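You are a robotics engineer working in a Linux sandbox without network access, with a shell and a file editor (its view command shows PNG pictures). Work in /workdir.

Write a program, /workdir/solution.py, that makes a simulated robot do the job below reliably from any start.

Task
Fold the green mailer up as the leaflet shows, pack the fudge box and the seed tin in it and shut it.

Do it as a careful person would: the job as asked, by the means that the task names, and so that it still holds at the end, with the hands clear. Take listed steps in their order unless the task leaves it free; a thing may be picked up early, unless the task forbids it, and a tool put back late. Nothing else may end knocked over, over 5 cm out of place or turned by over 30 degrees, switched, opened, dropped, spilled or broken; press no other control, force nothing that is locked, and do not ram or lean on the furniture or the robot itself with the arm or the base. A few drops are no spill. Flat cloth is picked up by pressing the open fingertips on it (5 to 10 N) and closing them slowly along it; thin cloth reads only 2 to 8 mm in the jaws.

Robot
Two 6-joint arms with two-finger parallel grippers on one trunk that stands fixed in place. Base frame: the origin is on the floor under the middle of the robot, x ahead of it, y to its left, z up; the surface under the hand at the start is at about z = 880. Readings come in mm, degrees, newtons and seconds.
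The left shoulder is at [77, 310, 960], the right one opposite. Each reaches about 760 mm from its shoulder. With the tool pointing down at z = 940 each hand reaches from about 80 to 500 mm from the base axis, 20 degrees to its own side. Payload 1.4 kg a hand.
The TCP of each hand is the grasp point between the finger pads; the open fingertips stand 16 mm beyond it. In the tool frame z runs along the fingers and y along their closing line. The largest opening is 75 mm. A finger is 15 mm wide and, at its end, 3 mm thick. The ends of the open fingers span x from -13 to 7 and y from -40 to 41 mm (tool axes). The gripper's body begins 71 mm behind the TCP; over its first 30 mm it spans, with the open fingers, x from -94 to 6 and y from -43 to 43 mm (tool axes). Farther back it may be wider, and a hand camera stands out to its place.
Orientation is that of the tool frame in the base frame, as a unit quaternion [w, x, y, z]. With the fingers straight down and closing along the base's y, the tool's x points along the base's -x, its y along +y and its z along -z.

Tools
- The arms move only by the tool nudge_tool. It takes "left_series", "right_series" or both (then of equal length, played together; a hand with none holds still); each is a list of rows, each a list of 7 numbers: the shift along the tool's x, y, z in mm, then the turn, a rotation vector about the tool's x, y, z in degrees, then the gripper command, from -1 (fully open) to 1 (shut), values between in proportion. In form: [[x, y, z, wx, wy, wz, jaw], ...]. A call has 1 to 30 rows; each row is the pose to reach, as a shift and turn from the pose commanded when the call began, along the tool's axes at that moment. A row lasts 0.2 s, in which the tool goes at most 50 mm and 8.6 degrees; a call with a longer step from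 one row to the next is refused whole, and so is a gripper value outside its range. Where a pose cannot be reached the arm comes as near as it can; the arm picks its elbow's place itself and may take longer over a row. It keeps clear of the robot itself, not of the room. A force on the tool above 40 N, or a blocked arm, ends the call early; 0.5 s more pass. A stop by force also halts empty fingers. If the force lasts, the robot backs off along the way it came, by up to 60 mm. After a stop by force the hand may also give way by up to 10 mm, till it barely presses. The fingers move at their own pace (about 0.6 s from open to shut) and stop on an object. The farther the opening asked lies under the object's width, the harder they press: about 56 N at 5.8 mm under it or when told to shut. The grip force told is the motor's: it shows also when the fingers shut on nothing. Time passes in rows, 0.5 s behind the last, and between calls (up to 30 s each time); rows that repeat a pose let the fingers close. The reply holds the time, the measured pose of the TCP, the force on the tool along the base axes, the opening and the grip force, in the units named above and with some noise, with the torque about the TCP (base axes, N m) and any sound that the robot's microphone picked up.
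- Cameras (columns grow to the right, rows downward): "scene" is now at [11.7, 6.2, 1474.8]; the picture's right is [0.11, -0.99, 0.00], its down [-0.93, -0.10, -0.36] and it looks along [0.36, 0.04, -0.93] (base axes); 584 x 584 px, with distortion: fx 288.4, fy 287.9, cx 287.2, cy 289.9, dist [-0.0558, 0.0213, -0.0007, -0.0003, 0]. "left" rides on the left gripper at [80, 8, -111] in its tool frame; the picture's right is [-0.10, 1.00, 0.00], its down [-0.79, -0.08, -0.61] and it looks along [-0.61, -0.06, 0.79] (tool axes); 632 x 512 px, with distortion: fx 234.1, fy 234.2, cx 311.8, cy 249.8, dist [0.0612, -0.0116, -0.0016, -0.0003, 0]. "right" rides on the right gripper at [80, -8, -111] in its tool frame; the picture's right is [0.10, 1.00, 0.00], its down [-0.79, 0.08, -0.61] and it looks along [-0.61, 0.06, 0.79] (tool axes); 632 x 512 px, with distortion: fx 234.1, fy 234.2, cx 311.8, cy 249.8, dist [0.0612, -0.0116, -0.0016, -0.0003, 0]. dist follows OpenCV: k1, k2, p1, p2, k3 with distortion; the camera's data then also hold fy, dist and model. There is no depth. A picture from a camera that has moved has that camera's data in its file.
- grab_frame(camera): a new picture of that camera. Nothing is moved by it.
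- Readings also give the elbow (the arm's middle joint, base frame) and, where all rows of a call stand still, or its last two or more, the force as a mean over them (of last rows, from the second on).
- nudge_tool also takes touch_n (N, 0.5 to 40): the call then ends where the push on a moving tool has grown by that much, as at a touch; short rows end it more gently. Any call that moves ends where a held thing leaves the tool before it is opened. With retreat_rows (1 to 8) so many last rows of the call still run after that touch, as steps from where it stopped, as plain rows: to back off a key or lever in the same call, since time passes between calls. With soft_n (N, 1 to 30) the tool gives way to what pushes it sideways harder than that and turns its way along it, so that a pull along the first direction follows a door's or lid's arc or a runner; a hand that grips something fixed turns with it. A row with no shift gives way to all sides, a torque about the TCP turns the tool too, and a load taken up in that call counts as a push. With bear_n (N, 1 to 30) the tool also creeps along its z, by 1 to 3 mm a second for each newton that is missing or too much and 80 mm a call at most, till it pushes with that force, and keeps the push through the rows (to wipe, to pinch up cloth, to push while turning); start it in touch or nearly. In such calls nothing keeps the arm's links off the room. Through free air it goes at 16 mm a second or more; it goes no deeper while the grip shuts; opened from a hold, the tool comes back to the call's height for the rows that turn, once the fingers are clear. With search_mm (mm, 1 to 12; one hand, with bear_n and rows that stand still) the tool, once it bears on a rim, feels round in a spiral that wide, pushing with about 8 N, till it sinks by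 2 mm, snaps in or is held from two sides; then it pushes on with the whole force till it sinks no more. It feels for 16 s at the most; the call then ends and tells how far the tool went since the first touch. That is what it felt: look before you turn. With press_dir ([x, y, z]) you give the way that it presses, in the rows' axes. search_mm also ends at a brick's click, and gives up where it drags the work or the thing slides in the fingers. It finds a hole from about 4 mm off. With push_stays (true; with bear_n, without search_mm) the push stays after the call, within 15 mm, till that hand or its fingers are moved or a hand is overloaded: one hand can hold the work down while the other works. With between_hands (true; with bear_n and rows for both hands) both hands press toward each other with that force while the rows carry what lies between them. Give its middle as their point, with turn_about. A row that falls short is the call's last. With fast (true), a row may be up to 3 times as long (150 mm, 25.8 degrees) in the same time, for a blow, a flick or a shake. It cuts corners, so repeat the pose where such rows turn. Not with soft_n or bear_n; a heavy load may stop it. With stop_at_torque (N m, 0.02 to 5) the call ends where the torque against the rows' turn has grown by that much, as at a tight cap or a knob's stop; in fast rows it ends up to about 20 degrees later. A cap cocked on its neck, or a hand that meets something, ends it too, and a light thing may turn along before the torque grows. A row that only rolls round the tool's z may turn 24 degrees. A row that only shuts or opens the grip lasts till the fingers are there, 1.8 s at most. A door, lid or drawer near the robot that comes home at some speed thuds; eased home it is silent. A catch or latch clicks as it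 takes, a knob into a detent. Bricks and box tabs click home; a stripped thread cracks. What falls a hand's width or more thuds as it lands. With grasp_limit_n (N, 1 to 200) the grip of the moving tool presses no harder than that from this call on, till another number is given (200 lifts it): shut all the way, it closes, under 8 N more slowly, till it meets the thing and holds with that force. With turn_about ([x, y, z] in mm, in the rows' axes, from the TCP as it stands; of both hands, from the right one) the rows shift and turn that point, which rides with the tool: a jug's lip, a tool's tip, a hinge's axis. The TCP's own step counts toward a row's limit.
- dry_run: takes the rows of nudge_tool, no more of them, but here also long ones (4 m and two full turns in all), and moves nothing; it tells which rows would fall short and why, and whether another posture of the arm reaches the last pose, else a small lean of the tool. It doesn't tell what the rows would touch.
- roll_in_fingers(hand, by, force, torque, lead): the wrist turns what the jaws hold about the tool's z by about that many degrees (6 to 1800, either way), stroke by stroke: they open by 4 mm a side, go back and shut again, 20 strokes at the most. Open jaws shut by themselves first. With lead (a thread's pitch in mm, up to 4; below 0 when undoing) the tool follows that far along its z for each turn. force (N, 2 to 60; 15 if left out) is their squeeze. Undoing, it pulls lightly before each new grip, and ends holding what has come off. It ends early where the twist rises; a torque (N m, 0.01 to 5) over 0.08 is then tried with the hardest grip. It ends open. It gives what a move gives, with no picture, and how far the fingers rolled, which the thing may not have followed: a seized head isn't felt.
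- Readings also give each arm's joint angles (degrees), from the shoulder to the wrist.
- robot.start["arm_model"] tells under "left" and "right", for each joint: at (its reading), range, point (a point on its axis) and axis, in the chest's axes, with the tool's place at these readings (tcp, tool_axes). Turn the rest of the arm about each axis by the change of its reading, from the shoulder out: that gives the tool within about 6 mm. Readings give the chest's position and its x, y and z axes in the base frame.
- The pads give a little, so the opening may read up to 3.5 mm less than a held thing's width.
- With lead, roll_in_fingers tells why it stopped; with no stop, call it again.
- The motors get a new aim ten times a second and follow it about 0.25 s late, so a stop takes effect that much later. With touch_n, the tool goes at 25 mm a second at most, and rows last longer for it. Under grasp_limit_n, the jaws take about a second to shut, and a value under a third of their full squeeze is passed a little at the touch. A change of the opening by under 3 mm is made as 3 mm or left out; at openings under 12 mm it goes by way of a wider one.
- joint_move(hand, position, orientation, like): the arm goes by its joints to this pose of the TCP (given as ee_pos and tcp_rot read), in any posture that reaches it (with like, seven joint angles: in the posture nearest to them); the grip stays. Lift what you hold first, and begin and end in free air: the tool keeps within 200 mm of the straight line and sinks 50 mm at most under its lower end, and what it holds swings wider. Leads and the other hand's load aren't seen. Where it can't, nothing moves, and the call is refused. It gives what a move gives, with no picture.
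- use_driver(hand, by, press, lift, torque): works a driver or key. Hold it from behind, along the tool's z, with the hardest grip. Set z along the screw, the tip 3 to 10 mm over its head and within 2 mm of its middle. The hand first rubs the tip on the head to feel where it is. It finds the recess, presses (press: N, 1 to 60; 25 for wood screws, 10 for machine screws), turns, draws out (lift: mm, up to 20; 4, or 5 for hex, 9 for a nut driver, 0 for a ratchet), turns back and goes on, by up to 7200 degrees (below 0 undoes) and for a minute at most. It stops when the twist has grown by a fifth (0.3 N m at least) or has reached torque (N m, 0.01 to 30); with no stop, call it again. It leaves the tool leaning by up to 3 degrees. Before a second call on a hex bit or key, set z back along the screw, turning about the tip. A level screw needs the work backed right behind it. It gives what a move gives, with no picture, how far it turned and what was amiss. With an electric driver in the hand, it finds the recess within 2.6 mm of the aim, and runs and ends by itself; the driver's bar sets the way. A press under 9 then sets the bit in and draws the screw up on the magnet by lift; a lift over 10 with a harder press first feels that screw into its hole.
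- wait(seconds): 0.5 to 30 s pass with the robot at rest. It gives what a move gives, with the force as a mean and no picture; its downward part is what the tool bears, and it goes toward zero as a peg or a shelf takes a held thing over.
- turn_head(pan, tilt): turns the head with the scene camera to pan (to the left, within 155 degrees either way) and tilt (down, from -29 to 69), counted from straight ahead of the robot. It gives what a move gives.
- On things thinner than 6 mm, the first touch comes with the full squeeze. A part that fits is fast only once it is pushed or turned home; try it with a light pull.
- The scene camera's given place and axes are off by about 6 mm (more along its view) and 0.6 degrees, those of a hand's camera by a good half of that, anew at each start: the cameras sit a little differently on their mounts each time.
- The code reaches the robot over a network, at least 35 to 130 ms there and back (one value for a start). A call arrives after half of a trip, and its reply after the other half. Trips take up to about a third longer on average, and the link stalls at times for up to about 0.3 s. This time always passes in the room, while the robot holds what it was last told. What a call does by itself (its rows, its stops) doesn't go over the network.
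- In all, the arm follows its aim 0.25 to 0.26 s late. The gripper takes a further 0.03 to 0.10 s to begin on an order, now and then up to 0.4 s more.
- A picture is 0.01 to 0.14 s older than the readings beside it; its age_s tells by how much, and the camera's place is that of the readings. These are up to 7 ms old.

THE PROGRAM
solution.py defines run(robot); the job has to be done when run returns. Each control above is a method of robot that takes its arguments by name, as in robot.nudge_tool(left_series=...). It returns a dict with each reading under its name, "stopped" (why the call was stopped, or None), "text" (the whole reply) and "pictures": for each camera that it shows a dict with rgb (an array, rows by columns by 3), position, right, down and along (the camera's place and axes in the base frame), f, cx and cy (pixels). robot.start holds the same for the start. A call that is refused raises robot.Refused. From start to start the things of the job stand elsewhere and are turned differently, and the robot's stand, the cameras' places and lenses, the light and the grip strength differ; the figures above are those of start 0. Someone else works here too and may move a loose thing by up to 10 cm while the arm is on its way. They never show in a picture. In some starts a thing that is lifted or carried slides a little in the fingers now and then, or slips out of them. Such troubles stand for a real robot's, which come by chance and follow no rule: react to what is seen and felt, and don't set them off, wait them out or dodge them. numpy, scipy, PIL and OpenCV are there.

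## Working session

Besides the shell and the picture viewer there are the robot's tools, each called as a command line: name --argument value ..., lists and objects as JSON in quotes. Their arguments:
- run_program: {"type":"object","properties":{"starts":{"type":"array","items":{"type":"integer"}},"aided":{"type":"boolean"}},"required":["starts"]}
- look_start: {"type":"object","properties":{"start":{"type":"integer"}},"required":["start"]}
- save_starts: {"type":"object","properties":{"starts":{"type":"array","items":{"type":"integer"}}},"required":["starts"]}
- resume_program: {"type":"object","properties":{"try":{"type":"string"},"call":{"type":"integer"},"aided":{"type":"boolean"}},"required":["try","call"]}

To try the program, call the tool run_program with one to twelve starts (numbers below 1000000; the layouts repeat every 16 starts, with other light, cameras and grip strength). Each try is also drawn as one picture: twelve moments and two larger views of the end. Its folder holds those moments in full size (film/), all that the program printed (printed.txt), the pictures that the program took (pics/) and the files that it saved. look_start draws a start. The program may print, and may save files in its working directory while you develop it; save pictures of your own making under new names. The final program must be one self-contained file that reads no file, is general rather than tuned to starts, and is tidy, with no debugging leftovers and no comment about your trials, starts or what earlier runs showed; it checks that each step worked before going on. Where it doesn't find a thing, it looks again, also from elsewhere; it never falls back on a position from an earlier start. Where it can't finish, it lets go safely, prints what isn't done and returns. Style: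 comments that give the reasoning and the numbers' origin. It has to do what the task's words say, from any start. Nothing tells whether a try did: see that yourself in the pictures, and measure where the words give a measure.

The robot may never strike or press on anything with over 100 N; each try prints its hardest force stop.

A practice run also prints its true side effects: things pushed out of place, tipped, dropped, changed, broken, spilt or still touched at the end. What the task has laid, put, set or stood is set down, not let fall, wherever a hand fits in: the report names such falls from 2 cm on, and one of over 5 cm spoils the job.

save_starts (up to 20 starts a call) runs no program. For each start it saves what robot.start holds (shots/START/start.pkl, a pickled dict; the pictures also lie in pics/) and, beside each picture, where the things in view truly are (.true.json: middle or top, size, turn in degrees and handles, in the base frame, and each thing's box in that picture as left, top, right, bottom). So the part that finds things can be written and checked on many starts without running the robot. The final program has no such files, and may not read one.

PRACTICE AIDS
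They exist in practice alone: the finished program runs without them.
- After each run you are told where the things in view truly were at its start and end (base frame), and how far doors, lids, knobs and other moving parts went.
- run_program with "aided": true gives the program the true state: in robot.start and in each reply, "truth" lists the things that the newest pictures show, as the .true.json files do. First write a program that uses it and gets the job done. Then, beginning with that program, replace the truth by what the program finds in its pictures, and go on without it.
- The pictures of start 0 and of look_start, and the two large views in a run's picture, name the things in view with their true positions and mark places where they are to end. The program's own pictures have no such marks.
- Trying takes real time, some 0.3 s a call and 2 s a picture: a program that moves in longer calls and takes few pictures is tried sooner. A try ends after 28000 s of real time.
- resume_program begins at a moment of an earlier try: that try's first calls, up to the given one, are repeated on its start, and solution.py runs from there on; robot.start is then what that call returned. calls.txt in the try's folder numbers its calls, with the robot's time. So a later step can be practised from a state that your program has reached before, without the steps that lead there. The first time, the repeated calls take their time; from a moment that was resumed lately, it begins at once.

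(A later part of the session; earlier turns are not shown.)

```bash
cd /workdir/dev; cat kin.py clear.py mot.py
```

```text
import numpy as np
from scipy.spatial.transform import Rotation as Rot

def unit(v):
    v = np.asarray(v, float)
    return v / np.linalg.norm(v)

def rotv(axis, deg):
    return Rot.from_rotvec(unit(axis) * np.radians(deg)).as_matrix()

def pose(R, p):
    T = np.eye(4); T[:3, :3] = R; T[:3, 3] = p
    return T

def inv(T):
    return pose(T[:3, :3].T, -T[:3, :3].T @ T[:3, 3])

def quat2R(q):
    return Rot.from_quat([q[1], q[2], q[3], q[0]]).as_matrix()

def R2quat(R):
    q = Rot.from_matrix(R).as_quat()
    return [float(q[3]), float(q[0]), float(q[1]), float(q[2])]

def rvec(R):
    return np.degrees(Rot.from_matrix(R).as_rotvec())

SIDE = {'left': 1, 'right': -1}
LO = np.array([-148, -88, 2, -88, 2, -118.]); HI = np.array([173, 118, 175, 88, 178, 118.])

def fk(hand, q, links=False):
    s = SIDE[hand]
    pts = np.array([[60, 300*s, 919.1], [80, 300*s, 960], [80, 300*s, 1224], [325, 300*s, 1284], [399, 300*s, 1284], [434.3, 300*s, 1284]])
    axs = np.array([[0, 0, -s], [0, 1, 0], [0, 1, 0], [0, 1, 0], [0, 0, s], [-s, 0, 0]], float)
    q0 = [0, 0, 90, 0, 90, 0]
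    T = np.eye(4); P = []; A = []
    for p, a, v, v0 in zip(pts, axs, q, q0):
        P.append(T[:3, :3] @ p + T[:3, 3]); A.append(T[:3, :3] @ a)
        R = rotv(a, v - v0)
        T = T @ pose(R, p - R @ p)
    T = T @ pose(np.array([[0, 0, 1], [0, 1, 0], [-1, 0, 0.]]), [565.3, 300*s, 1240])
    return (T, np.array(P), np.array(A)) if links else T

def ik(hand, T):
    """joint angles (6) and the margin to the nearest limit in degrees (negative: out of reach)"""
    s = SIDE[hand]
    x, z, p = T[:3, 0], T[:3, 2], T[:3, 3]
    w = p - 44 * x - 166.3 * z - [60, 300 * s, 960]
    az = np.arctan2(w[1], w[0])
    e = np.array([np.cos(az), np.sin(az), 0]); n = np.array([-e[1], e[0], 0]); k = np.array([0, 0, 1.])
    pitch = np.arctan2(-z[2], z @ e)
    yaw = np.arcsin(np.clip(z @ n, -1, 1))
    r = np.hypot(w[0], w[1]) - 20 - 74 * np.cos(pitch); h = w[2] + 74 * np.sin(pitch)
    L1, L2 = 264., np.hypot(245, 60); D = np.hypot(r, h)
    c = (D * D - L1 * L1 - L2 * L2) / (2 * L1 * L2)
    bend = np.arccos(np.clip(c, -1, 1))
    q2 = np.arctan2(r, h) - np.arctan2(L2 * np.sin(bend), L1 + L2 * np.cos(bend))
    q3 = bend + np.arctan2(60, 245)
    q4 = pitch - (q2 + q3 - np.pi / 2)
    d = e * np.cos(pitch) - k * np.sin(pitch)
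    x0 = np.cross(n, d); y0 = np.cross(z, x0)
    roll = np.arctan2(x @ y0, x @ x0)
    q = np.degrees([-s * az, q2, q3, q4, np.pi / 2 + s * yaw, -s * roll])
    q[3] = (q[3] + 180) % 360 - 180
    m = min((q - LO).min(), (HI - q).min(), (L1 + L2 - D) / 1.5)
    return q, m

def hull(h, T):
    """spheres (centres, radii) that cover a hand with shut fingers, its camera, wrist and forearm"""
    s = SIDE[h]
    own = [(0, 0, 12, 6), (-4, 0, -4, 11), (-10, 0, -22, 16), (-17, 0, -42, 23), (87, 8 * s, -121, 22), (45, 0, -135, 12),
           (-44, 0, -105, 32), (-44, 0, -135, 32), (-44, 0, -166, 35)] + [(x, y, -76, 17) for x in (-78, -44, -10) for y in (-28, 0, 28)]
    own = np.array(own, float); P = fk(h, ik(h, T)[0], True)[1]
    arm = [P[4], P[3]] + [P[3] + (P[2] - P[3]) * t for t in (.2, .4, .6)]
    return np.vstack([own[:, :3] @ T[:3, :3].T + T[:3, 3], arm]), np.concatenate([own[:, 3], [35] * 5])

def gap_between(A, B):
    (a, r), (c, t) = hull('left', A), hull('right', B)
    d = np.linalg.norm(a[:, None] - c, axis=2) - r[:, None] - t
    return d.min(), np.unravel_index(d.argmin(), d.shape)

def gap_to_plate(h, T):
    a, r = hull(h, T)
    d = np.linalg.norm(np.maximum(np.abs(a - [32, 0, 883]) - [113, 420, 10], 0), axis=1) - r
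    return d.min(), d.argmin()

import time, pickle, builtins
def print(*a):
    with open('log.txt', 'a') as f: builtins.print(*a, file=f)
np.set_printoptions(precision=1, suppress=True, linewidth=220)

def dT(x):
    return pose(Rot.from_rotvec(np.radians(x[3:])).as_matrix(), x[:3])

def tool(zdir, xhint):
    z = unit(zdir); x = unit(np.asarray(xhint, float) - z * (z @ xhint))
    return np.array([x, np.cross(z, x), z]).T

def between(A, B, t):
    return pose(A[:3, :3] @ Rot.from_rotvec(np.radians(rvec(A[:3, :3].T @ B[:3, :3])) * t).as_matrix(), A[:3, 3] + t * (B[:3, 3] - A[:3, 3]))

CAL0 = {'left': ([0.05,0.86,-0.06,0.03,0.29,2.86],[0.73,1.75,0.45,-0.27,0.38,0.19],[2.26,2.52,-1.53,0.28,-0.88,0]),
        'right': ([-0.64,1.09,-0.48,-1.06,-2.32,-1.17],[-3.04,-0.22,2.9,-0.26,-0.16,0],[-4.31,-2.61,-2.11,-0.46,-0.96,-0.02])}

class Bot:
    def __init__(s, robot, cal=CAL0):
        s.robot = robot; s.r = robot.start; s.cal = cal; s.n = 0; s.t0 = time.time(); s.ang = {}; s.loud = False; s.truth = {}
        s.cmd = {h: s.reading(h) for h in SIDE}
        s.jaw = {h: 1 - 2 * min(s.r[h + '_width'], 75) / 75 for h in SIDE}
        s.note(s.r); s.mem = {}; s.states = {}; s.recs = {}
        if STATE:
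            s.n = STATE['n']
            if 'cmd' in STATE: s.cmd = {h: np.array(T) for h, T in STATE['cmd'].items()}; s.jaw = dict(STATE['jaw']); s.mem = STATE['mem']; s.ang = {**STATE.get('ang', {}), **s.ang}
    def keep(s):
        s.states[s.n] = dict(n=s.n, cmd={h: T.tolist() for h, T in s.cmd.items()}, jaw={h: float(j) for h, j in s.jaw.items()}, mem=eval(repr(s.mem)), ang=dict(s.ang))
        s.recs[s.n] = {k: v for k, v in s.r.items() if k not in ('pictures', 'text', 'arm_model')}
        pickle.dump(s.recs, open('recs.pkl', 'wb'))
        pickle.dump(s.states, open('state.pkl', 'wb'))
    def reading(s, h):
        return pose(quat2R(s.r[h + '_tcp_rot']), s.r[h + '_ee_pos'])
    def base(s, h):
        B = pose(np.eye(3), [60, 300 * SIDE[h], 920])
        return B @ dT(s.cal[h][2]) @ inv(B)
    def true(s, h, Tr):
        return s.base(h) @ fk(h, ik(h, Tr)[0] + s.cal[h][0])
    def told(s, h, T):
        q, m = ik(h, inv(s.base(h)) @ T)
        if m < -1: raise ValueError(f'out of reach {h} {q} {m}')
        return fk(h, q - s.cal[h][0])
    def aim(s, h): return s.true(h, s.cmd[h])
    def at(s, h): return s.true(h, s.reading(h))
    def note(s, r):
        s.fresh = {}
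        for t in r.get('truth', []):
            s.truth[t['name']] = t
            if 'now' in t: s.ang[t['name'][13:]] = s.fresh[t['name'][13:]] = t['now']
    def call(s, name, **k):
        r = getattr(s.robot, name)(**k); s.n += 1; s.note(r)
        if 'left_ee_pos' in r: s.r = r
        s.keep()
        return r
    def snap(s, *cams):
        return [s.call('grab_frame', camera=c)['pictures'][c] for c in cams]
    def rows(s, series, **opt):
        n = len(next(iter(series.values())))
        now = lambda h, i: series[h][i][0] if h in series else s.cmd[h]
        s.gaps = (min(gap_between(now('left', i), now('right', i))[0] for i in range(n)), min(gap_to_plate(h, T)[0] for h in series for T, _ in series[h]),
                  min(ik(h, T)[1] for h in series for T, _ in series[h]))
        if s.gaps[0] < 50 or s.gaps[1] < 50 or s.gaps[2] < 5: print('   gaps arm/plate/joint', np.round(s.gaps))
        if 'green mailer' in s.truth:
            for h, ser in series.items():
                hit = sweep(h, [s.true(h, T) for T, _ in ser], [37.5 * (1 - j) for _, j in ser], mailer(s), {NAMES[k]: a for k, a in s.ang.items() if k in NAMES})
                hit = {k: v for k, v in hit.items() if s.loud or not k.startswith('finger')}
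                if hit: print('   near', h[0], len(ser), ' '.join(f'{k}:{d}@{i}' for k, (d, i) in hit.items()))
        for i in range(0, n, 30):
            k = {}
            for h, ser in series.items():
                A = inv(s.cmd[h]); k[h + '_series'] = [[*map(float, (A @ T)[:3, 3]), *map(float, rvec((A @ T)[:3, :3])), float(j)] for T, j in ser[i:i + 30]]
            r = s.call('nudge_tool', **k, **opt)
            extra = [l for l in r['text'].split('\n') if not l.startswith(('t:', 'left_', 'right_', 'chest', 'head')) and 'joints allow' not in l]
            if extra: print('   >>', extra)
            for h, ser in series.items():
                s.cmd[h], s.jaw[h] = ser[i:i + 30][-1]
                if r['stopped']: s.cmd[h] = s.reading(h)
                elif h + ' hand out of reach' in r['text']: s.cmd[h] = s.reading(h)
            s.keep()
            if r['stopped']: return r['stopped']
    def go(s, step=20, turn=7, hold=0, **kw):
        """kw: left=[waypoints], right=[...]; a waypoint is a true pose or (pose, jaw)."""
        paths = {h: kw.pop(h) for h in list(kw) if h in SIDE}
        series = {}
        for h, way in paths.items():
            A, j = s.aim(h), s.jaw[h]; ser = []
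            for w in way:
                B, j = w if isinstance(w, tuple) else (w, j)
                n = int(max(1, np.ceil(np.linalg.norm(B[:3, 3] - A[:3, 3]) / step), np.ceil(np.linalg.norm(rvec(A[:3, :3].T @ B[:3, :3])) / turn)))
                ser += [(s.told(h, between(A, B, (i + 1) / n)), j) for i in range(n)]; A = B
            series[h] = ser
        n = max(map(len, series.values())) + hold
        for h in series: series[h] += [series[h][-1]] * (n - len(series[h]))
        return s.rows(series, **kw)
    def say(s, label, M=np.eye(4), hands=SIDE, y=0.):
        Mi = inv(M); out = ''
        for h in hands:
            tip = lambda T: (Mi @ T @ [0, y, 16, 1])[:3]
            out += f" {h[0]}:{tip(s.at(h))} d{tip(s.aim(h)) - tip(s.at(h))} F{(Mi[:3, :3] @ s.r[h + '_force']).round().astype(int)} w{s.r[h + '_width']}"
        m = s.truth.get('green mailer', {})
        short = lambda n: ''.join(w[0] for w in n.split()).upper()
        print(f"[{s.n} {s.r['t']}] {label}{out} M{[int(x) for x in m.get('centre', [])]} {m.get('yaw')} {m.get('tilt')} " + ' '.join(f"{short(n)}={a:.1f}" for n, a in sorted(s.fresh.items()) if abs(a) > 0.25))

def tipped(R, p):
    return pose(R, np.asarray(p, float) - 16 * R[:, 2])
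```

```bash
cd /workdir/dev; cat lab.py geo.py steps.py e29.py mk.py off.py lg
```

```text
def mailer(b):
    m = b.truth['green mailer']
    return flat_pose(m['centre'][0], m['centre'][1], m['yaw'], 740.)
def sind(a): return np.sin(np.radians(a))
def cosd(a): return np.cos(np.radians(a))
def ftip(R, p, y=0., x=0.):
    """tool pose that puts the point (x, y, 16) of the tool at p"""
    return pose(R, np.asarray(p, float) - R @ [x, y, 16])
def where(b, h, M, y=0., x=0.):
    return (inv(M) @ b.at(h) @ [x, y, 16, 1])[:3]
KQ = np.array([330, 330, 190, 20, 13, 10.])
def loaded(h, T, F, p):
    """the pose to command so that the hand, at T, pushes with F (N) at the point p"""
    q = ik(h, T)[0]; _, P, A = fk(h, q, True)
    return fk(h, q + np.degrees(np.cross(A, (p - P) / 1000) @ F / KQ))
def J(w): return 1 - 2 * w / 75
class Frame:
    def __init__(s, M): s.M = M
    def __call__(s, h, p, z, x, y=0., F=None, w=None):
        T = s.M @ ftip(tool(z, np.array(x, float)), p, y)
        if F is not None: T = loaded(h, T, s.M[:3, :3] @ F, apply(s.M, p))
        return T if w is None else (T, J(w))
U, V, Z = np.eye(3)
def about(p, axis, deg):
    R = rotv(axis, deg); p = np.asarray(p, float)
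    return pose(R, p - R @ p)
def push(h, T, F):
    return loaded(h, T, np.asarray(F, float), apply(T, [0, 0, 12]))
def orient(lu, lv, az):
    """tool pointing along (tan lu, tan lv, -1), its x towards the azimuth az (0: +u, 90: +v) before the lean"""
    z = unit([np.tan(np.radians(lu)), np.tan(np.radians(lv)), -1]); ax = np.cross(-Z, z)
    R = rotv(ax, np.degrees(np.arccos(-z[2]))) if np.linalg.norm(ax) > 1e-9 else np.eye(3)
    return R @ tool(-Z, np.array([cosd(az), sind(az), 0]))
def P(h, M, p, o, F=None, y=0., w=None):
    T = M @ ftip(orient(*o), p, y)
    if F is not None: T = loaded(h, T, M[:3, :3] @ F, apply(M, p))
    return T if w is None else (T, J(w))
def back(T, d, up=0): return pose(np.eye(3), [0, 0, up]) @ T @ pose(np.eye(3), [0, 0, -d])
OTHER = {'left': 'right', 'right': 'left'}
class Side:
    """poses of one hand at the box M, written with a = distance outward on that hand's own side"""
    def __init__(s, h, M): s.h, s.M = h, M
    def __call__(s, p, o, F=None, y=0., w=None):
        R = orient(*o) if isinstance(o, tuple) else o
        T = ftip(R, [-p[0], p[1], p[2]], y); flip = np.diag([-SIDE[s.h], 1., 1])
        if s.h == 'right': T = np.diag([-1., 1, 1, 1]) @ T @ np.diag([1., -1, 1, 1])
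        T = s.M @ T
        if F is not None: T = loaded(s.h, T, s.M[:3, :3] @ flip @ F, apply(s.M, flip @ p))
        return T if w is None else (T, J(w))
def hand_points(h, T, w=0.):
    """spheres for a hand with opening w: (name, centre, radius)"""
    s = SIDE[h]; L = []
    for sy in (-1, 1):
        for z, xs, t in ((14.5, (4, -5), 1.5), (0, (3, -10), 3), (-20, (1, -19), 5), (-40, (-2, -15, -28), 8), (-58, (-5, -22, -38), 11)):
            L += [('finger', (x, sy * (w / 2 + t), z), t) for x in xs]
    Y = max(43, w / 2 + 25)
    L += [('rack', (x, y, -83), 13) for x in np.linspace(-81, -7, 5) for y in np.linspace(-Y + 13, Y - 13, 5)]
    L += [('rack', (x, y, z), 5) for x in (-89, -66, -44, -22, 1) for y in (-Y + 5, 0, Y - 5) for z in (-76, -96)]
    L += [('body', (-44, 0, z), 31) for z in (-105, -125, -145)] + [('camera', (87, 8 * s, -121), 22)] + [('mount', (x, 0, -135), 10) for x in (0, 20, 40, 60)]
    P = fk(h, ik(h, T)[0], True)[1]
    return [n for n, _, _ in L] + ['wrist', 'wrist4'] + ['fore'] * 4, np.vstack([apply(T, [p for _, p, _ in L]), P[4], P[3]] + [P[3] + (P[2] - P[3]) * t for t in (.2, .4, .6, .8)]), np.array([r for _, _, r in L] + [45, 70, 38, 38, 38, 38])
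from scipy.spatial import cKDTree
def panel_cloud(step=4):
    out = {}
    for p, (_, _, _, poly, _) in PANELS.items():
        poly = np.array(poly, np.float32); lo, hi = poly.min(0), poly.max(0)
        g = [(x, y, 1.45) for x in np.linspace(lo[0], hi[0], int((hi[0] - lo[0]) / step) + 2) for y in np.linspace(lo[1], hi[1], int((hi[1] - lo[1]) / step) + 2) if cv2.pointPolygonTest(poly, (float(x), float(y)), True) > -0.5]
        out[p] = np.array(g)
    return out
CLOUD = panel_cloud()
def arm_pts(h, T):
    q = ik(h, T)[0]; s = SIDE[h]; az = np.radians(-s * q[0]); e = np.array([np.cos(az), np.sin(az), 0])
    P4 = T[:3, 3] - 44 * T[:3, 0] - 166.3 * T[:3, 2]; pitch = q[1] + q[2] + q[3] - 90
    P3 = P4 - 74 * (e * cosd(pitch) - Z * sind(pitch)); P2 = np.array([60, 300 * s, 960]) + e * (20 + 264 * sind(q[1])) + Z * 264 * cosd(q[1])
    return np.array([P4, P3] + [P3 + (P2 - P3) * t for t in (.2, .4, .6, .8)])
_own = {}
def own(h, w):
    if (h, w) not in _own:
        T = pose(DOWN, [350, 300 * SIDE[h], 900]); n, X, r = hand_points(h, T, w); _own[h, w] = (np.array(n), apply(inv(T), X[:-6]), r)
    return _own[h, w]

NAMES = {'front wall': 'front', 'back wall': 'back', 'lid': 'lid', 'tuck flap': 'flap'}
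for w, c in (('left', 'L'), ('right', 'R')):
    NAMES.update({f'{w} front ear': 'front ear ' + c, f'{w} back ear': 'back ear ' + c, f'{w} outer wall': 'outer ' + c, f'{w} wall top': 'top ' + c, f'{w} inner wall': 'inner ' + c, f'{w} lid wing': 'wing ' + c})
def sweep(h, Ts, ws, M, ang, lim=4):
    F = frames(ang); pts = np.vstack([apply(F[k], CLOUD[k]) for k in F]); lab = [k for k in F for _ in CLOUD[k]]; tree = cKDTree(pts); out = {}
    for i, (T, w) in enumerate(zip(Ts, ws)):
        n, X, r = own(h, float(round(w / 5) * 5)); X = apply(inv(M), np.vstack([apply(T, X), arm_pts(h, T)])); d, k = tree.query(X); d = d - r - 1
        for a in np.nonzero(d < lim)[0]:
            key = n[a] + '/' + lab[k[a]]
            if d[a] < out.get(key, (99,))[0]: out[key] = (int(d[a]), i)
        for a in np.nonzero((X[:, 2] - r < lim) & (n != 'finger'))[0]: out[n[a] + '/table'] = (int(X[a, 2] - r[a]), i)
    return out

PINCH = (28, 3, 180); SPOT = [75, -68, 30]
def pinch(b, h, M, other={}):
    H = Side(h, M)
    swing(b, **{h: (H([105, -71, 88], PINCH), J(40))}, **other)
    b.go(**{h: [H(SPOT, PINCH), H(SPOT, PINCH, w=0)]}, step=25, hold=2); b.say('pinched', M, [h])
EARS = {('left', 1): (30, 22, -15), ('left', -1): (35, 0, -15), ('right', 1): (45, 25, 150), ('right', -1): (40, 0, 195)}
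def ear_pose(H, sg, th, wall, r=50, off=7, F=0.):
    d = np.array([cosd(th), -sg * sind(th), 0]); n = np.array([sind(th), sg * cosd(th), 0]); T = about([0, sg * 66.5, 1.5], U, sg * (wall - 90))
    return H(apply(T, np.array([105, sg * 66.5, 20]) + r * d + off * n), EARS[H.h, sg], -F * T[:3, :3] @ n)
def ears(b, h, M, hold=7, bw=73):
    H = Side(h, M)
    swing(b, **{h: (H([215, 30, 50], EARS[h, 1]), 1)})
    for sg in (1, -1):
        E = lambda t, *a, **k: ear_pose(H, sg, t, bw if sg > 0 else 88, *a, **k)
        b.go(**{h: [E(-18, 88), E(-18)] + [E(t, F=1 + t / 160) for t in range(5, 166, 20)]}, step=45, turn=8, hold=hold); b.say('ear', M, [h])
        b.go(**{h: [E(t) for t in (135, 105, 75)] + [H([190, -20, 45], EARS[h, -1])]}, step=45, turn=8); b.say('released', M, [h])
def ear_grip(h, M, wall, ear, r=44, up=0., lean=38, out=0.):
    c = 'L' if h == 'left' else 'R'; s = -SIDE[h]; F = frames({'back': wall, 'back ear ' + c: ear})['back ear ' + c]
    R = tool([-s * sind(lean), -cosd(lean), 0], np.array([s, 0, 0.]))
    return M @ pose(np.eye(3), [0, 0, 1.45]) @ F @ back(ftip(R, [s * (105 + r), 66.5 + 44, out]), up)
class Wall:
    def __init__(s, h, M): s.H = Side(h, M)
    def one(s, c, lam, F=(0, 0), w=0.): return s.H([c[0], -15, c[1]], rotv(V, -lam) @ orient(0, 12, -90), [F[0], 0, F[1]], w=w)
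    def jaws(s, I, O, F):
        I, O = np.array(I, float), np.array(O, float)
        return s.one((I + O) / 2, np.degrees(np.arctan2(I[1] - O[1], O[0] - I[0])), F, np.linalg.norm(I - O))
def raise_side(b, h, M, roll=7, z=6, press=8, lean=10):
    W = Wall(h, M); o = OTHER[h]
    A = b.at(o); A[2, 3] += 1; A0 = A; A = M @ about([0, -66.5, 1.5], U, lean) @ inv(M) @ A
    swing(b, **{h: W.one((268, z + 30), 52)})
    b.go(**{h: [W.one((265, z), 52)], o: [M @ about([108 * SIDE[h], 0, 0], V, roll * SIDE[h]) @ inv(M) @ A]}, step=30, hold=1); b.say('rolled', M)
    b.go(**{h: [W.one((222, z), 52)]})
    arc = lambda t, r=112: (108.4 + r * cosd(t) + 4 * sind(t), 1.5 + r * sind(t) - 4 * cosd(t))
    b.go(**{o: [loaded(o, A, [0, 0, -press], A[:3, 3])], h: [W.one(arc(t), 52 - max(t - 70, 0) / 4, (-sind(t), cosd(t))) for t in (12 + z / 3, 28, 42, 56, 70, 85, 98)]}, step=30); b.say('side up', M, [h])
    b.go(**{h: [W.jaws((73, 100), (118, 56), (-1.5, -1))], o: [loaded(o, M @ about([0, -66.5, 1.5], U, -0.4 * lean) @ inv(M) @ A0, [0, 0, -5], A[:3, 3])]}, step=12); b.say('half', M, [h])
def roll_over(b, h, M):
    W = Wall(h, M)
    b.go(**{h: [W.jaws(I, O, F) for I, O, F in (((58, 76), (111, 43), (0, -2)), ((55, 58), (111, 33), (0, -2)))]}, step=16); b.say('over', M, [h])
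    b.go(**{h: [W.jaws(I, O, F) for I, O, F in (((57, 38), (111, 22), (0, -1)), ((72, 17), (111, 13), (0, 0)))] + [W.one((99, 10), -2, w=30)]}, step=16, hold=1); b.say('down', M, [h])
    b.go(**{h: [W.one((102, 10), 0, w=0)]}, hold=3); b.say('squeezed', M, [h])
    b.go(**{h: [W.one((105, 11), 0, w=0)] * 2 + [W.one((105, 9), 0, (0, -11), w=0)]}, step=6, hold=1, grasp_limit_n=7); b.say('pressed', M, [h])
    b.go(**{h: [W.one((105, 8), 0, w=30), W.one((105, 25), 0, w=30)]}, step=10, hold=1, grasp_limit_n=200); b.say('opened', M, [h])

def run(robot):
    b = Bot(robot); M = mailer(b); W = Wall('right', M); A = b.at('left')
    b.go(right=[W.one((105, 25), 0, w=40), W.one((105, 25), 0, w=0)], left=[(A, J(35))] * 3 + [back(A, 50)], hold=1, step=25); b.say('holding', M)
    b.go(right=[W.one((105, 25), 0, (0, -6), w=0)], left=[Side('left', M)([190, 0, 90], (25, 25, -60))], step=40); M = mailer(b)
    ears(b, 'left', M, bw=86); M = mailer(b)
    raise_side(b, 'left', M, 8, 6, 8, 0)
    if b.ang['left outer wall'] < 60: return
    roll_over(b, 'left', mailer(b)); b.snap('scene'); b.say('seen', M, [])
import sys, pickle, os
script = sys.argv[1]; st = None
if len(sys.argv) > 2:
    f = f'/workdir/runs/{sys.argv[2]}/state.pkl'; n = int(sys.argv[3])
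    st = pickle.load(open(f, 'rb')).get(n) if os.path.exists(f) else None
    if st is None: print('no saved state'); st = dict(n=n)
src = f'STATE = {st!r}\n' + ''.join(open(f).read() for f in ['kin.py', 'clear.py', 'mot.py', 'vis.py', 'setup.py', 'lab.py', 'geo.py', 'steps.py', script])
open('../solution.py', 'w').write(src); compile(src, 's', 'exec')
# offline helpers: same code as the robot's, printing to the terminal
STATE = None
for f in ['kin.py', 'clear.py', 'mot.py', 'vis.py', 'setup.py', 'lab.py', 'geo.py']: exec(open('/workdir/dev/' + f).read())
print = builtins.print
def chk(h, Ts, other=None):
    q = np.array([ik(h, T)[0] for T in Ts]); m = min(ik(h, T)[1] for T in Ts)
    low = min((hull(h, T)[0][2:, 2] - hull(h, T)[1][2:]).min() for T in Ts) - 740
    pl = min(gap_to_plate(h, T)[0] for T in Ts)
    g = None if other is None else min(gap_between(*((T, other) if h == 'left' else (other, T)))[0] for T in Ts)
    return m, low, pl, g, np.abs(np.diff(q, axis=0)).max() if len(q) > 1 else 0
def load(run, n=None):
    R = pickle.load(open(f'/workdir/runs/{run}/recs.pkl', 'rb')); return R if n is None else R[n]
class Fake:
    cal = CAL0; base = Bot.base; true = Bot.true; told = Bot.told
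def at(r, h): return Fake().true(h, pose(quat2R(r[h + '_tcp_rot']), r[h + '_ee_pos']))
def panel_dist(poly, X):
    poly = np.array(poly, np.float32)
    d = np.array([max(0, -cv2.pointPolygonTest(poly, (float(x), float(y)), True)) for x, y, _ in X])
    return np.hypot(d, X[:, 2] - 1.45) - 1.45
def touches(h, T, M, ang, w=0., lim=8, skip=()):
    names, X, r = hand_points(h, T, w); out = {}
    for p, F in frames(ang).items():
        d = panel_dist(PANELS[p][3], apply(inv(M @ F), X)) - r
        for n, x in zip(names, d):
            if x < lim and (n, p) not in skip: out[n + '/' + p] = min(out.get(n + '/' + p, 99), int(round(x)))
    for n, x in zip(names, X[:, 2] - r - 740):
        if x < lim and n != 'finger': out[n + '/table'] = min(out.get(n + '/table', 99), int(x))
    return out
class Stage:
    def __init__(s, p, ang, free=(), w=0., y=0., other=None, cond=None):
        s.p, s.w, s.y, s.other, s.cond = np.array(p, float), w, y, other, cond; F = frames(ang)
        s.all = cKDTree(np.vstack([apply(F[k], CLOUD[k]) for k in F])); s.rest = cKDTree(np.vstack([apply(F[k], CLOUD[k]) for k in F if k not in free]))
    def parts(s, h, R, M):
        T = M @ ftip(R, s.p, s.y); m = ik(h, T)[1]
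        if m < 0: return dict(joint=2 * m - 50)
        n, X, r = own(h, s.w); A = arm_pts(h, T); X = np.vstack([apply(T, X), A]); Xm = apply(inv(M), X); f = n == 'finger'
        d = np.minimum(s.all.query(Xm[~f])[0] - 1.5, Xm[~f, 2]) - r[~f]; k = d.argmin()
        out = {'joint': 1.5 * m, n[~f][k]: d[k], 'finger': (s.rest.query(Xm[f])[0] - r[f]).min() + 6}
        rr = np.minimum(r, 35)
        out['plate'] = (np.linalg.norm(np.maximum(np.abs(X - [32, 0, 883]) - [113, 420, 10], 0), axis=1) - rr).min() - 45
        if s.other is not None:
            o = 'left' if h == 'right' else 'right'; key = M.tobytes()
            if getattr(s, 'key', None) != key: s.key = key; To = M @ s.other; _, Xo, ro = own(o, 0.); s.Xo = np.vstack([apply(To, Xo), arm_pts(o, To)]); s.ro = np.minimum(ro, 35)
            out['arm'] = (np.linalg.norm(X[:, None] - s.Xo, axis=2) - rr[:, None] - s.ro).min() - 45
        if s.cond: out['cond'] = s.cond(R)
        return out
def score(h, R, stages, Ms, floor=-99):
    best = 99
    for M in Ms:
        for s in stages:
            best = min(best, min(s.parts(h, R, M).values()))
            if best < floor: return best
    return best
def search(h, stages, Ms, lus=range(-70, 71, 10), lvs=range(-70, 71, 10), azs=range(-180, 180, 15), top=6):
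    res = []; floor = -30
    for lu in lus:
        for lv in lvs:
            for az in azs:
                sc = score(h, orient(lu, lv, az), stages, Ms, floor)
                if sc >= floor: res.append((int(round(sc)), lu, lv, az)); floor = max(floor, sc - 8)
    res.sort(reverse=True)
    for r in res[:top]:
        worst = {}
        for M in Ms:
            for i, s in enumerate(stages):
                for k, v in s.parts(h, orient(*r[1:]), M).items():
                    if v < worst.get(k, (99,))[0]: worst[k] = (int(v), i)
        print(r, ' '.join(f'{k}:{v[0]}@{v[1]}' for k, v in worst.items() if v[0] < r[0] + 12))
    return res
MS = [flat_pose(355, 110, -90, 740), flat_pose(355, 160, -90, 740)]
def chain(h, stages, Ms, lus, lvs, azs, cost=0.03, maxstep=45):
    """best orientation per stage, with limited turns between stages"""
    G = [(a, b, c) for a in lus for b in lvs for c in azs]; Rs = np.array([orient(*g) for g in G])
    S = [np.array([score(h, R, [s], Ms, -5) for R in Rs]) for s in stages]
    keep = [np.nonzero(x > -5)[0] for x in S]; val = np.minimum(S[0][keep[0]], 30); trav = np.zeros(len(val)); back = []
    for i in range(1, len(stages)):
        A, B = Rs[keep[i - 1]], Rs[keep[i]]; ang = np.degrees(np.arccos(np.clip((np.einsum('aij,bij->ab', A, B) - 1) / 2, -1, 1)))
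        v = np.minimum(val[:, None], S[i][keep[i]][None]); t = trav[:, None] + ang; tot = np.where(ang <= maxstep, v - cost * t, -999)
        k = tot.argmax(0); r = np.arange(len(k)); val = np.where(tot[k, r] > -900, v[k, r], -999); trav = t[k, r]; back.append(k)
    j = (val - cost * trav).argmax(); path = [j]
    for k in back[::-1]: path.append(k[path[-1]])
    for i, j in enumerate(path[::-1]): print(i, G[keep[i][j]], int(S[i][keep[i][j]]), min(stages[i].parts(h, Rs[keep[i][j]], Ms[0]).items(), key=lambda kv: kv[1])[0])
MS = [flat_pose(385, 100, -90, 740), flat_pose(385, 150, -90, 740)]
#!/bin/bash
d=${1:-$(ls -d /workdir/runs/* | tail -1)}; echo $d; cat $d/log.txt | sed -E 's/ [A-Z]+=-?[01]\.[0-9]//g' | cut -c1-300
```

```bash
cd /workdir/dev; cat vis.py setup.py p9.py p10.py; ls ../runs | tail -40; ls ../runs/035_start0 ../runs/035_start0/*
```

```text
import cv2
from scipy.ndimage import map_coordinates, gaussian_filter
from scipy.optimize import least_squares

CARD = 2.9

def make_panels():
    def both(half): return half + [(-u, v) for u, v in half[::-1]]
    P = {'base': (None, None, None, both([(108.4, -66.5), (108.4, 66.5)]), ()),
         'front': ('base', (0, -66.5), (-1, 0), both([(10.5, -131), (105, -131), (105, -66.5)]), (0, 4)),
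         'back': ('base', (0, 66.5), (1, 0), both([(105, 66.5), (105, 131.5)]), ()),
         'lid': ('back', (0, 131.5), (1, 0), both([(97.3, 131.5), (97.3, 261.5)]), ()),
         'flap': ('lid', (0, 261.5), (1, 0), both([(91.7, 261.5), (91.7, 301), (86, 315), (71, 322)]), (0, 3, 6))}
    for side, s in (('L', -1), ('R', 1)):
        half = {'front ear': ('front', 105, [(105, -129.3), (143, -126.3), (167, -112.7), (167, -69.7), (105, -69.7)], (0, 1, 2, 3)),
                'back ear': ('back', 105, [(105, 69.7), (167, 69.7), (167, 113), (143, 126.7), (105, 129.6)], (0, 1, 2, 3)),
                'outer': ('base', 108.4, [(108.4, -67.6), (173.4, -67.6), (173.4, 67.6), (108.4, 67.6)], (0, 2)),
                'top': ('outer ' + side, 173.4, [(173.4, -63.3), (180, -63.3), (180, 63.3), (173.4, 63.3)], ()),
                'inner': ('top ' + side, 180, [(180, -63), (243.2, -60.4), (243.2, 60.4), (180, 63)], (0, 1, 2)),
                'wing': ('lid', 97.3, [(97.3, 135.3), (112, 139.7), (125.2, 149.7), (136, 162.5), (152.5, 189.5), (152.5, 236.7), (97.3, 255.6)], (0, 1, 2, 3, 4, 5))}
        for name, (parent, u, outline, cut) in half.items():
            P[name + ' ' + side] = (parent, (s * u, 0), (0, -s), [(s * a, b) for a, b in outline], cut)
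    return P
PANELS = make_panels()

def frames(angles):
    F = {}
    for name, (parent, pivot, axis, _, _) in PANELS.items():
        if parent is None: F[name] = np.eye(4); continue
        R = rotv([*axis, 0], angles.get(name, 0.)); p = np.array([*pivot, 0.])
        F[name] = F[parent] @ pose(R, p - R @ p)
    return F

def apply(T, X):
    return np.asarray(X, float) @ T[:3, :3].T + T[:3, 3]

def flat_edges(step=5):
    """points on the flat blank's cut edges (top face), with their outward normals"""
    P, N = [], []
    lines = []
    for name, (_, _, _, poly, cut) in PANELS.items():
        poly = np.array(poly, float)
        lines += [(poly[i], poly[(i + 1) % len(poly)], poly.mean(0)) for i in cut]
    for su in (-1, 1):
        for sv in (-1, 1):
            lines += [(np.array([su * u, sv * 21.5]), np.array([su * u, sv * 49]), np.array([su * c, 0])) for u, c in ((99.4, 0), (104.4, 200))]
    for a, b, inner in lines:
        L = np.linalg.norm(b - a); n = np.array([b[1] - a[1], a[0] - b[0]]) / L; n *= np.sign(n @ (a - inner))
        for t in np.linspace(3, L - 3, max(2, int(L / step))):
            p = a + (b - a) * t / L
            if abs(p[0]) > 243 and 20 < abs(p[1]) < 50: continue
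            P.append([*p, CARD / 2]); N.append([*n, 0])
    return np.array(P), np.array(N)
FLAT = flat_edges()

class View:
    def __init__(s, pic):
        s.rgb = pic['rgb']; s.pic = pic
        U, _, V = np.linalg.svd(np.array([pic['right'], pic['down'], pic['along']], float).T)
        s.told = pose(U @ V, pic['position']); s.T = s.told
        s.K = np.array([[pic['f'], 0, pic['cx']], [0, pic['fy'], pic['cy']], [0, 0, 1.]]); s.dist = np.array(pic['dist'], float)
        f = s.rgb.astype(np.float32)
        s.green = gaussian_filter((f[..., 1] - f[..., 0]) / (f[..., 1] + f[..., 0] + 20), 0.6)
    def project(s, X, T=None):
        T = s.T if T is None else T
        c = (np.asarray(X, float) - T[:3, 3]) @ T[:3, :3]
        z = np.maximum(c[..., 2], 1e-3); x, y = c[..., 0] / z, c[..., 1] / z
        k1, k2, p1, p2, k3 = s.dist; r2 = np.minimum(x * x + y * y, 4)
        g = 1 + r2 * (k1 + r2 * (k2 + r2 * k3))
        return np.stack([s.K[0, 0] * (x * g + 2 * p1 * x * y + p2 * (r2 + 2 * x * x)) + s.K[0, 2],
                         s.K[1, 1] * (y * g + p1 * (r2 + 2 * y * y) + 2 * p2 * x * y) + s.K[1, 2]], -1)
    def sample(s, image, X, outside=0.):
        px = s.project(X).astype(np.float32)
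        return cv2.remap(image, px[..., 0], px[..., 1], cv2.INTER_LINEAR, borderValue=outside)
    def edges(s, a, n, reach):
        """green-to-wood steps along the image normals n from the pixels a"""
        t = np.arange(-reach - 3, reach + 3.01, 0.5); q = a[:, None] + n[:, None] * t[None, :, None]
        v = map_coordinates(s.green, [q[..., 1], q[..., 0]], order=1, cval=np.nan)
        ok = (v[:, :-12] > 0.08) & (np.minimum(v[:, 12:], v[:, 9:-3]) < -0.045)
        d = np.nan_to_num(np.where(ok, v[:, 4:-8] - v[:, 8:-4], 0)); t = t[6:-6]
        k = (d * (1 - 0.3 * np.abs(t) / reach)).argmax(1); r = np.arange(len(a))
        good = (d[r, k] > 0.05) & (k > 0) & (k < len(t) - 1); k = np.clip(k, 1, len(t) - 2)
        bend = d[r, k - 1] - 2 * d[r, k] + d[r, k + 1]
        off = t[k] + 0.5 * np.clip(0.5 * (d[r, k - 1] - d[r, k + 1]) / np.where(np.abs(bend) > 1e-9, bend, 1), -.5, .5)
        return a + n * off[:, None], good

def flat_pose(x, y, yaw, z):
    return pose(rotv([0, 0, 1], yaw), [x, y, z])

def yaw_of(T):
    return np.degrees(np.arctan2(T[1, 0], T[0, 0]))

def search_blank(view, z, centre, half, yaws, cell=4.):
    """best match of the flat blank's shape in the picture laid on the table: (score, pose)"""
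    n = int((half + 360) / cell); g = np.arange(-n, n + 1) * cell
    X, Y = np.meshgrid(centre[0] + g, centre[1] + g)
    seen = view.sample(view.green, np.stack([X, Y, 0 * X + z], -1))
    seen = (seen > 0.08).astype(np.float32) - (seen < -0.06)
    m = int(360 / cell); best = (-1, None)
    for yaw in yaws:
        shape = np.zeros((2 * m + 1, 2 * m + 1), np.uint8); R = rotv([0, 0, 1], yaw)[:2, :2]
        for _, _, _, poly, _ in PANELS.values():
            cv2.fillPoly(shape, [np.round((np.array(poly) @ R.T / cell + m) * 16).astype(np.int32)], 1, shift=4)
        mask = 2. * shape - cv2.dilate(shape, np.ones((15, 15)))
        score = cv2.matchTemplate(seen, mask.astype(np.float32), cv2.TM_CCORR) / np.abs(mask).sum()
        _, top, _, (i, j) = cv2.minMaxLoc(score)
        if top > best[0]: best = (top, flat_pose(centre[0] + g[i + m], centre[1] + g[j + m], yaw, z))
    return best

def match_flat(view, M, T, reach):
    X = apply(M, FLAT[0]); N = FLAT[1] @ M[:3, :3].T
    a = view.project(X, T); t = view.project(X + np.cross(N, [0, 0, 1]), T) - a
    n = np.stack([t[:, 1], -t[:, 0]], 1) / (np.linalg.norm(t, axis=1, keepdims=True) + 1e-9)
    n *= np.sign(((view.project(X + N, T) - a) * n).sum(1))[:, None]
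    e, good = view.edges(a, n, reach)
    good &= (X - T[:3, 3]) @ T[:3, 2] > 30
    return FLAT[0][good], e[good], n[good]

def fit_camera(view, M, T, reaches=(14, 8, 4, 3)):
    """the camera's pose relative to the flat blank at M, beginning from T; also the matches"""
    x = np.zeros(6)
    for reach in reaches:
        P, e, n = match_flat(view, M, T @ dT(x), reach); X = apply(M, P)
        miss = lambda x: np.concatenate([((view.project(X, T @ dT(x)) - e) * n).sum(1), x / [15, 15, 15, 4, 4, 4]])
        fit = least_squares(miss, x, loss='cauchy', f_scale=max(reach / 5, 0.5)); x = fit.x
    keep = np.abs(fit.fun[:-6]) < 1.2
    return T @ dT(x), (P[keep], e[keep], n[keep])

TIPS = np.array([[5, -40.25, 15], [5, 40.25, 15]])

def find_tips(views, mount):
    colour = np.mean([np.abs(v.rgb[..., 1].astype(np.float32) - v.rgb[..., 0]) for v in views], 0); out = []
    for a in views[0].project(TIPS, mount):
        x0, y0 = np.round(a).astype(int) - 16
        w = cv2.resize(colour[y0:y0 + 33, x0:x0 + 33], None, fx=4, fy=4, interpolation=cv2.INTER_LINEAR)
        _, lab = cv2.connectedComponents((w < 0.5 * (np.percentile(w, 5) + np.percentile(w, 70))).astype(np.uint8))
        ys, xs = np.nonzero(lab == np.bincount(lab[lab > 0]).argmax())
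        out.append([x0 + (xs[ys < ys.min() + 8].mean() + .5) / 4 - .5, y0 + ys.min() / 4 - .5])
    return np.array(out)

def mount_of(hand):
    s = SIDE[hand]
    U, _, V = np.linalg.svd(np.array([[-0.0975 * s, -0.7873, -0.6088], [0.9952, -0.0768 * s, -0.06 * s], [0.0005 * s, -0.6118, 0.791]]))
    return pose(U @ V, [80.5, 7.7 * s, -111.3])

def arm_base(hand, x):
    B = pose(np.eye(3), [60, 300 * SIDE[hand], 920])
    return B @ dT(x) @ inv(B)

CAL_PRIOR = np.array([1, 1.5, 1.5, 2, 2, 2] + [2, 2, 2, .35, .35, .35] + [3, 3, 3, .8, .8, .5])

def calibrate(shots, M, scene):
    """shots: hand -> [(view, joint angles, told mount)]"""
    obs = {}
    for h, lst in shots.items():
        obs[h] = []
        for view, q, mount in lst:
            _, found = search_blank(view, M[2, 3], M[:2, 3], 70, yaw_of(M) + np.arange(-8, 8.1, 2))
            T, match = fit_camera(view, M, M @ inv(found) @ view.T)
            print('   view', h, len(match[0]))
            if len(match[0]) > 40: obs[h].append((view, q, mount, match))
    tips = {h: find_tips([s[0] for s in lst], lst[0][2]) for h, lst in shots.items()}
    Ts, sm = fit_camera(scene, M, scene.told)
    def unpack(x):
        return {h: (x[18 * i:18 * i + 6], x[18 * i + 6:18 * i + 12], x[18 * i + 12:18 * i + 18]) for i, h in enumerate(SIDE)}, \
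            flat_pose(M[0, 3] + x[42], M[1, 3] + x[43], yaw_of(M) + x[44], M[2, 3] + x[45]), scene.told @ dT(x[36:42])
    def miss(x):
        cal, Mx, Tscene = unpack(x)
        out = [x / np.concatenate([CAL_PRIOR, CAL_PRIOR, [4, 4, 6, .5, .5, .5], [50, 50, 10, 30]])]
        for h in SIDE:
            for view, q, mount, (P, e, n) in obs[h]:
                T = arm_base(h, cal[h][2]) @ fk(h, q + cal[h][0]) @ mount @ dT(cal[h][1])
                out.append(((view.project(apply(Mx, P), T) - e) * n).sum(1) / 2.)
            view, _, mount = shots[h][0]
            out.append((view.project(TIPS, mount @ dT(cal[h][1])) - tips[h]).ravel() / 0.6)
        out.append(((scene.project(apply(Mx, sm[0]), Tscene) - sm[1]) * sm[2]).sum(1) / 1.5)
        return np.concatenate(out)
    fit = least_squares(miss, np.zeros(46))
    print('   calibration rms', 2 * np.sqrt(np.mean(fit.fun[46:] ** 2)))
    return unpack(fit.x)

DOWN = np.diag([-1., 1, -1])
VIEWS = [[4, 40, 100, 63, 65, 29], [-15, 54, 67, 64, 50, 63], [34, 10, 147, -20, 83, -22], [20, 51, 69, 78, 60, -85]]
MIRROR = np.diag([1., -1, 1, 1])

def mirrored(T):
    return MIRROR @ T @ MIRROR

def swing(b, **goals):
    """free-air move by the joints, both arms together"""
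    q = {h: (ik(h, b.cmd[h])[0], ik(h, b.told(h, g[0] if isinstance(g, tuple) else g))[0]) for h, g in goals.items()}
    for n in range(2, 60):
        t = (1 - np.cos(np.pi * np.arange(n + 1) / n)) / 2; t = 0.6 * t + 0.4 * np.arange(n + 1) / n
        way = {h: [fk(h, a + (c - a) * u) for u in t] for h, (a, c) in q.items()}
        if all(np.linalg.norm(B[:3, 3] - A[:3, 3]) < 75 and np.linalg.norm(rvec(A[:3, :3].T @ B[:3, :3])) < 20 for w in way.values() for A, B in zip(w, w[1:])): break
    jaw = {h: g[1] if isinstance(g, tuple) else b.jaw[h] for h, g in goals.items()}
    return b.rows({h: [(T, jaw[h]) for T in w[1:]] for h, w in way.items()}, fast=True)

PARK = {'left': pose(DOWN, [300, 480, 970]), 'right': pose(DOWN, [270, -380, 980])}

def look_flat(b, z=741.45):
    v = View(b.snap('scene')[0])
    sc, M = search_blank(v, z, [400, 150], 350, np.arange(-180, 180, 5), cell=8.)
    sc, M = search_blank(v, z, M[:2, 3], 30, yaw_of(M) + np.arange(-4, 4.1, 1), cell=3.)
    print('   blank', sc, M[:3, 3], yaw_of(M))
    return v, M

def setup(b, goal):
    b.cal = {h: (np.zeros(6),) * 3 for h in SIDE}
    swing(b, left=PARK['left'], right=PARK['right'])
    v, M = look_flat(b)
    if goal is not None:
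        G = goal(M)
        grip = pose(np.array([[0, 1, 0], [-1, 0, 0], [0, 0, 1.]]) @ np.diag([1., -1, -1]), [0, 0, 17.5])
        up = lambda T, d: pose(np.eye(3), [0, 0, d]) @ T
        swing(b, left=up(M @ grip, 35))
        b.go(left=[up(M @ grip, -15)], step=5, touch_n=6); b.say('touch')
        dz = b.at('left')[2, 3] - (M @ grip)[2, 3] - 6
        b.go(left=[up(M @ grip, dz), up(G @ grip, dz)], step=12, turn=4); b.say('dragged')
        b.go(left=[up(G @ grip, 10), up(G @ grip, 60)]); swing(b, left=PARK['left'])
        v, M = look_flat(b); print('   wanted', G[:3, 3], yaw_of(G))
    shots = {h: [] for h in SIDE}
    for q in VIEWS:
        T = pose(np.eye(3), [0, M[1, 3] * 0.6, 0]) @ fk('left', q); U = pose(np.eye(3), [0, M[1, 3] * 0.6, 0]) @ mirrored(fk('left', q))
        for k in range(30):
            if ik('right', U)[1] > 4: break
            U = pose(np.eye(3), [-5, -5, 0]) @ U
        swing(b, left=T, right=U); b.say('view')
        for h in SIDE:
            view = View(b.snap(h)[0]); shots[h].append((view, ik(h, view.told @ inv(mount_of(h)))[0], mount_of(h)))
    b.cal, M, b.scene = calibrate(shots, M, v)
    print('CAL', {h: [c.round(2).tolist() for c in b.cal[h]] for h in SIDE}, M[:3, 3].round(2).tolist(), round(yaw_of(M), 2), (inv(v.told) @ b.scene).round(5).tolist())
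    return M
exec(open('off.py').read()); exec(open('steps.py').read())
Ms=[flat_pose(400,70,-90,740),flat_pose(400,110,-90,740)]
BOX={'front':88,'back':89}
for c in 'LR': BOX.update({'front ear '+c:90,'back ear '+c:90,'outer '+c:90,'top '+c:82,'inner '+c:98})
def onlid(a,s,d,lid=0): return apply(frames({'back':90,'lid':lid})['lid'],[a,131.5+s,d])+[0,0,1.45]
def fork(h,ang,S=62,other=None):
    s=-SIDE[h]; c='L' if h=='left' else 'R'; out=[]
    for a,d,th,w in ((140,-45,0,62),(130,-10,35,62),(100,8,90,62),(68,8,135,62),(68,0,178,8)):
        out.append(Stage(onlid(s*a,S,d),{**BOX,**ang,'wing '+c:th},('wing '+c,'lid'),w=float(w),other=other,cond=lambda R: 60-abs(R[0,1])*100-abs(R[2,1])*200))
    return out
if __name__=='__main__':
  lus=lambda h:[SIDE[h]*x for x in range(35,81,5)]
  for h in SIDE:
    for fl in (0,78):
        print('fork',h,fl); search(h,fork(h,{'flap':fl}),Ms,lus(h),range(-30,61,10),[-180,-170,-160,-20,-10,0,10,20,160,170],top=3)
    print('flat pinch',h); c='L' if h=='left' else 'R'
    search(h,[Stage(onlid(-SIDE[h]*85,62,0),{**BOX,'flap':f},('wing '+c,'lid'),w=w,cond=lambda R: 60-abs(R[0,1])*100-abs(R[2,1])*200) for f,w in ((0,40.),(90,5.),(140,5.))],Ms,lus(h),range(-30,61,10),[-180,0],top=3)
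exec(open('p9.py').read().split("if __name__")[0])
def onflap(u,lid,flap,d,off): return apply(frames({'back':89,'lid':lid,'flap':flap})['flap'],[u,261.5+d,-off])+[0,0,1.45]
Wg={'wing L':97,'wing R':97}
rf=ftip(orient(-75,30,-10),onlid(68,62,0))
print('flap pinch L'); search('left',[Stage(onflap(-60,0,0,25,0),BOX,('flap','lid'),w=w,other=rf,cond=lambda R: 60-abs(R[0,1])*100-abs(R[2,1])*200) for w in (45.,5.)],Ms,range(10,71,5),range(-10,21,5),[0,180],top=4)
print('flap arc L'); search('left',[Stage(onflap(-45,0,f,42,7),{**BOX,'wing R':178,'flap':max(f,0)},('flap',),other=rf) for f in (-25,0,45,90,145)],Ms,range(10,71,5),range(-20,31,10),range(-180,180,15),top=4)
for h in SIDE:
    print('backstop',h); r=search(h,[Stage([0,73,35],{**BOX,**Wg,'flap':80,'lid':l},('back',)) for l in (0,70)],Ms,range(-60,61,10),range(-60,1,10),range(-180,180,15),top=3)
    o=OTHER[h]; B=ftip(orient(*r[0][1:]),[0,73,35])
    print('push',o); search(o,[Stage(onflap(0,l,f,33,6),{**BOX,**Wg,'flap':f,'lid':l},('flap',),other=B) for l,f in ((0,80),(30,95),(55,108),(70,108))]+[Stage([0,-45,70],{**BOX,'wing L':90,'wing R':90,'flap':90,'lid':90},('lid','flap','front'),other=B)],Ms,range(-60,61,10),range(0,61,10),range(-180,180,15),top=4)
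002_start0
003_start0
003_start12
004_start0
005_start0
006_start0
006_start12
006_start13
006_start4
007_start0
008_start0
009_start0
010_start0
011_start0
012_start0
013_start0
014_start0
015_start0
016_start0
017_start0
018_start0
019_start0
020_start0
021_start0
022_start0
023_start0
024_start0
025_start0
026_start0
027_start0
028_start0
029_start0
030_start0
031_start0
032_start0
033_start0
034_start0
035_start0
../runs/035_start0/calls.txt
../runs/035_start0/film.png
../runs/035_start0/log.txt
../runs/035_start0/printed.txt
../runs/035_start0/recs.pkl
../runs/035_start0/solution.py
../runs/035_start0/state.pkl

../runs/035_start0:
calls.txt
film
film.png
log.txt
pics
printed.txt
recs.pkl
solution.py
state.pkl

../runs/035_start0/film:
00_308s.png
01_308s.png
02_327s.png
03_327s.png
04_327s.png
05_344s.png
06_344s.png
07_350s.png
08_350s.png
09_350s.png
10_350s.png
11_350s.png

../runs/035_start0/pics:
306_scene.json
306_scene.png
```

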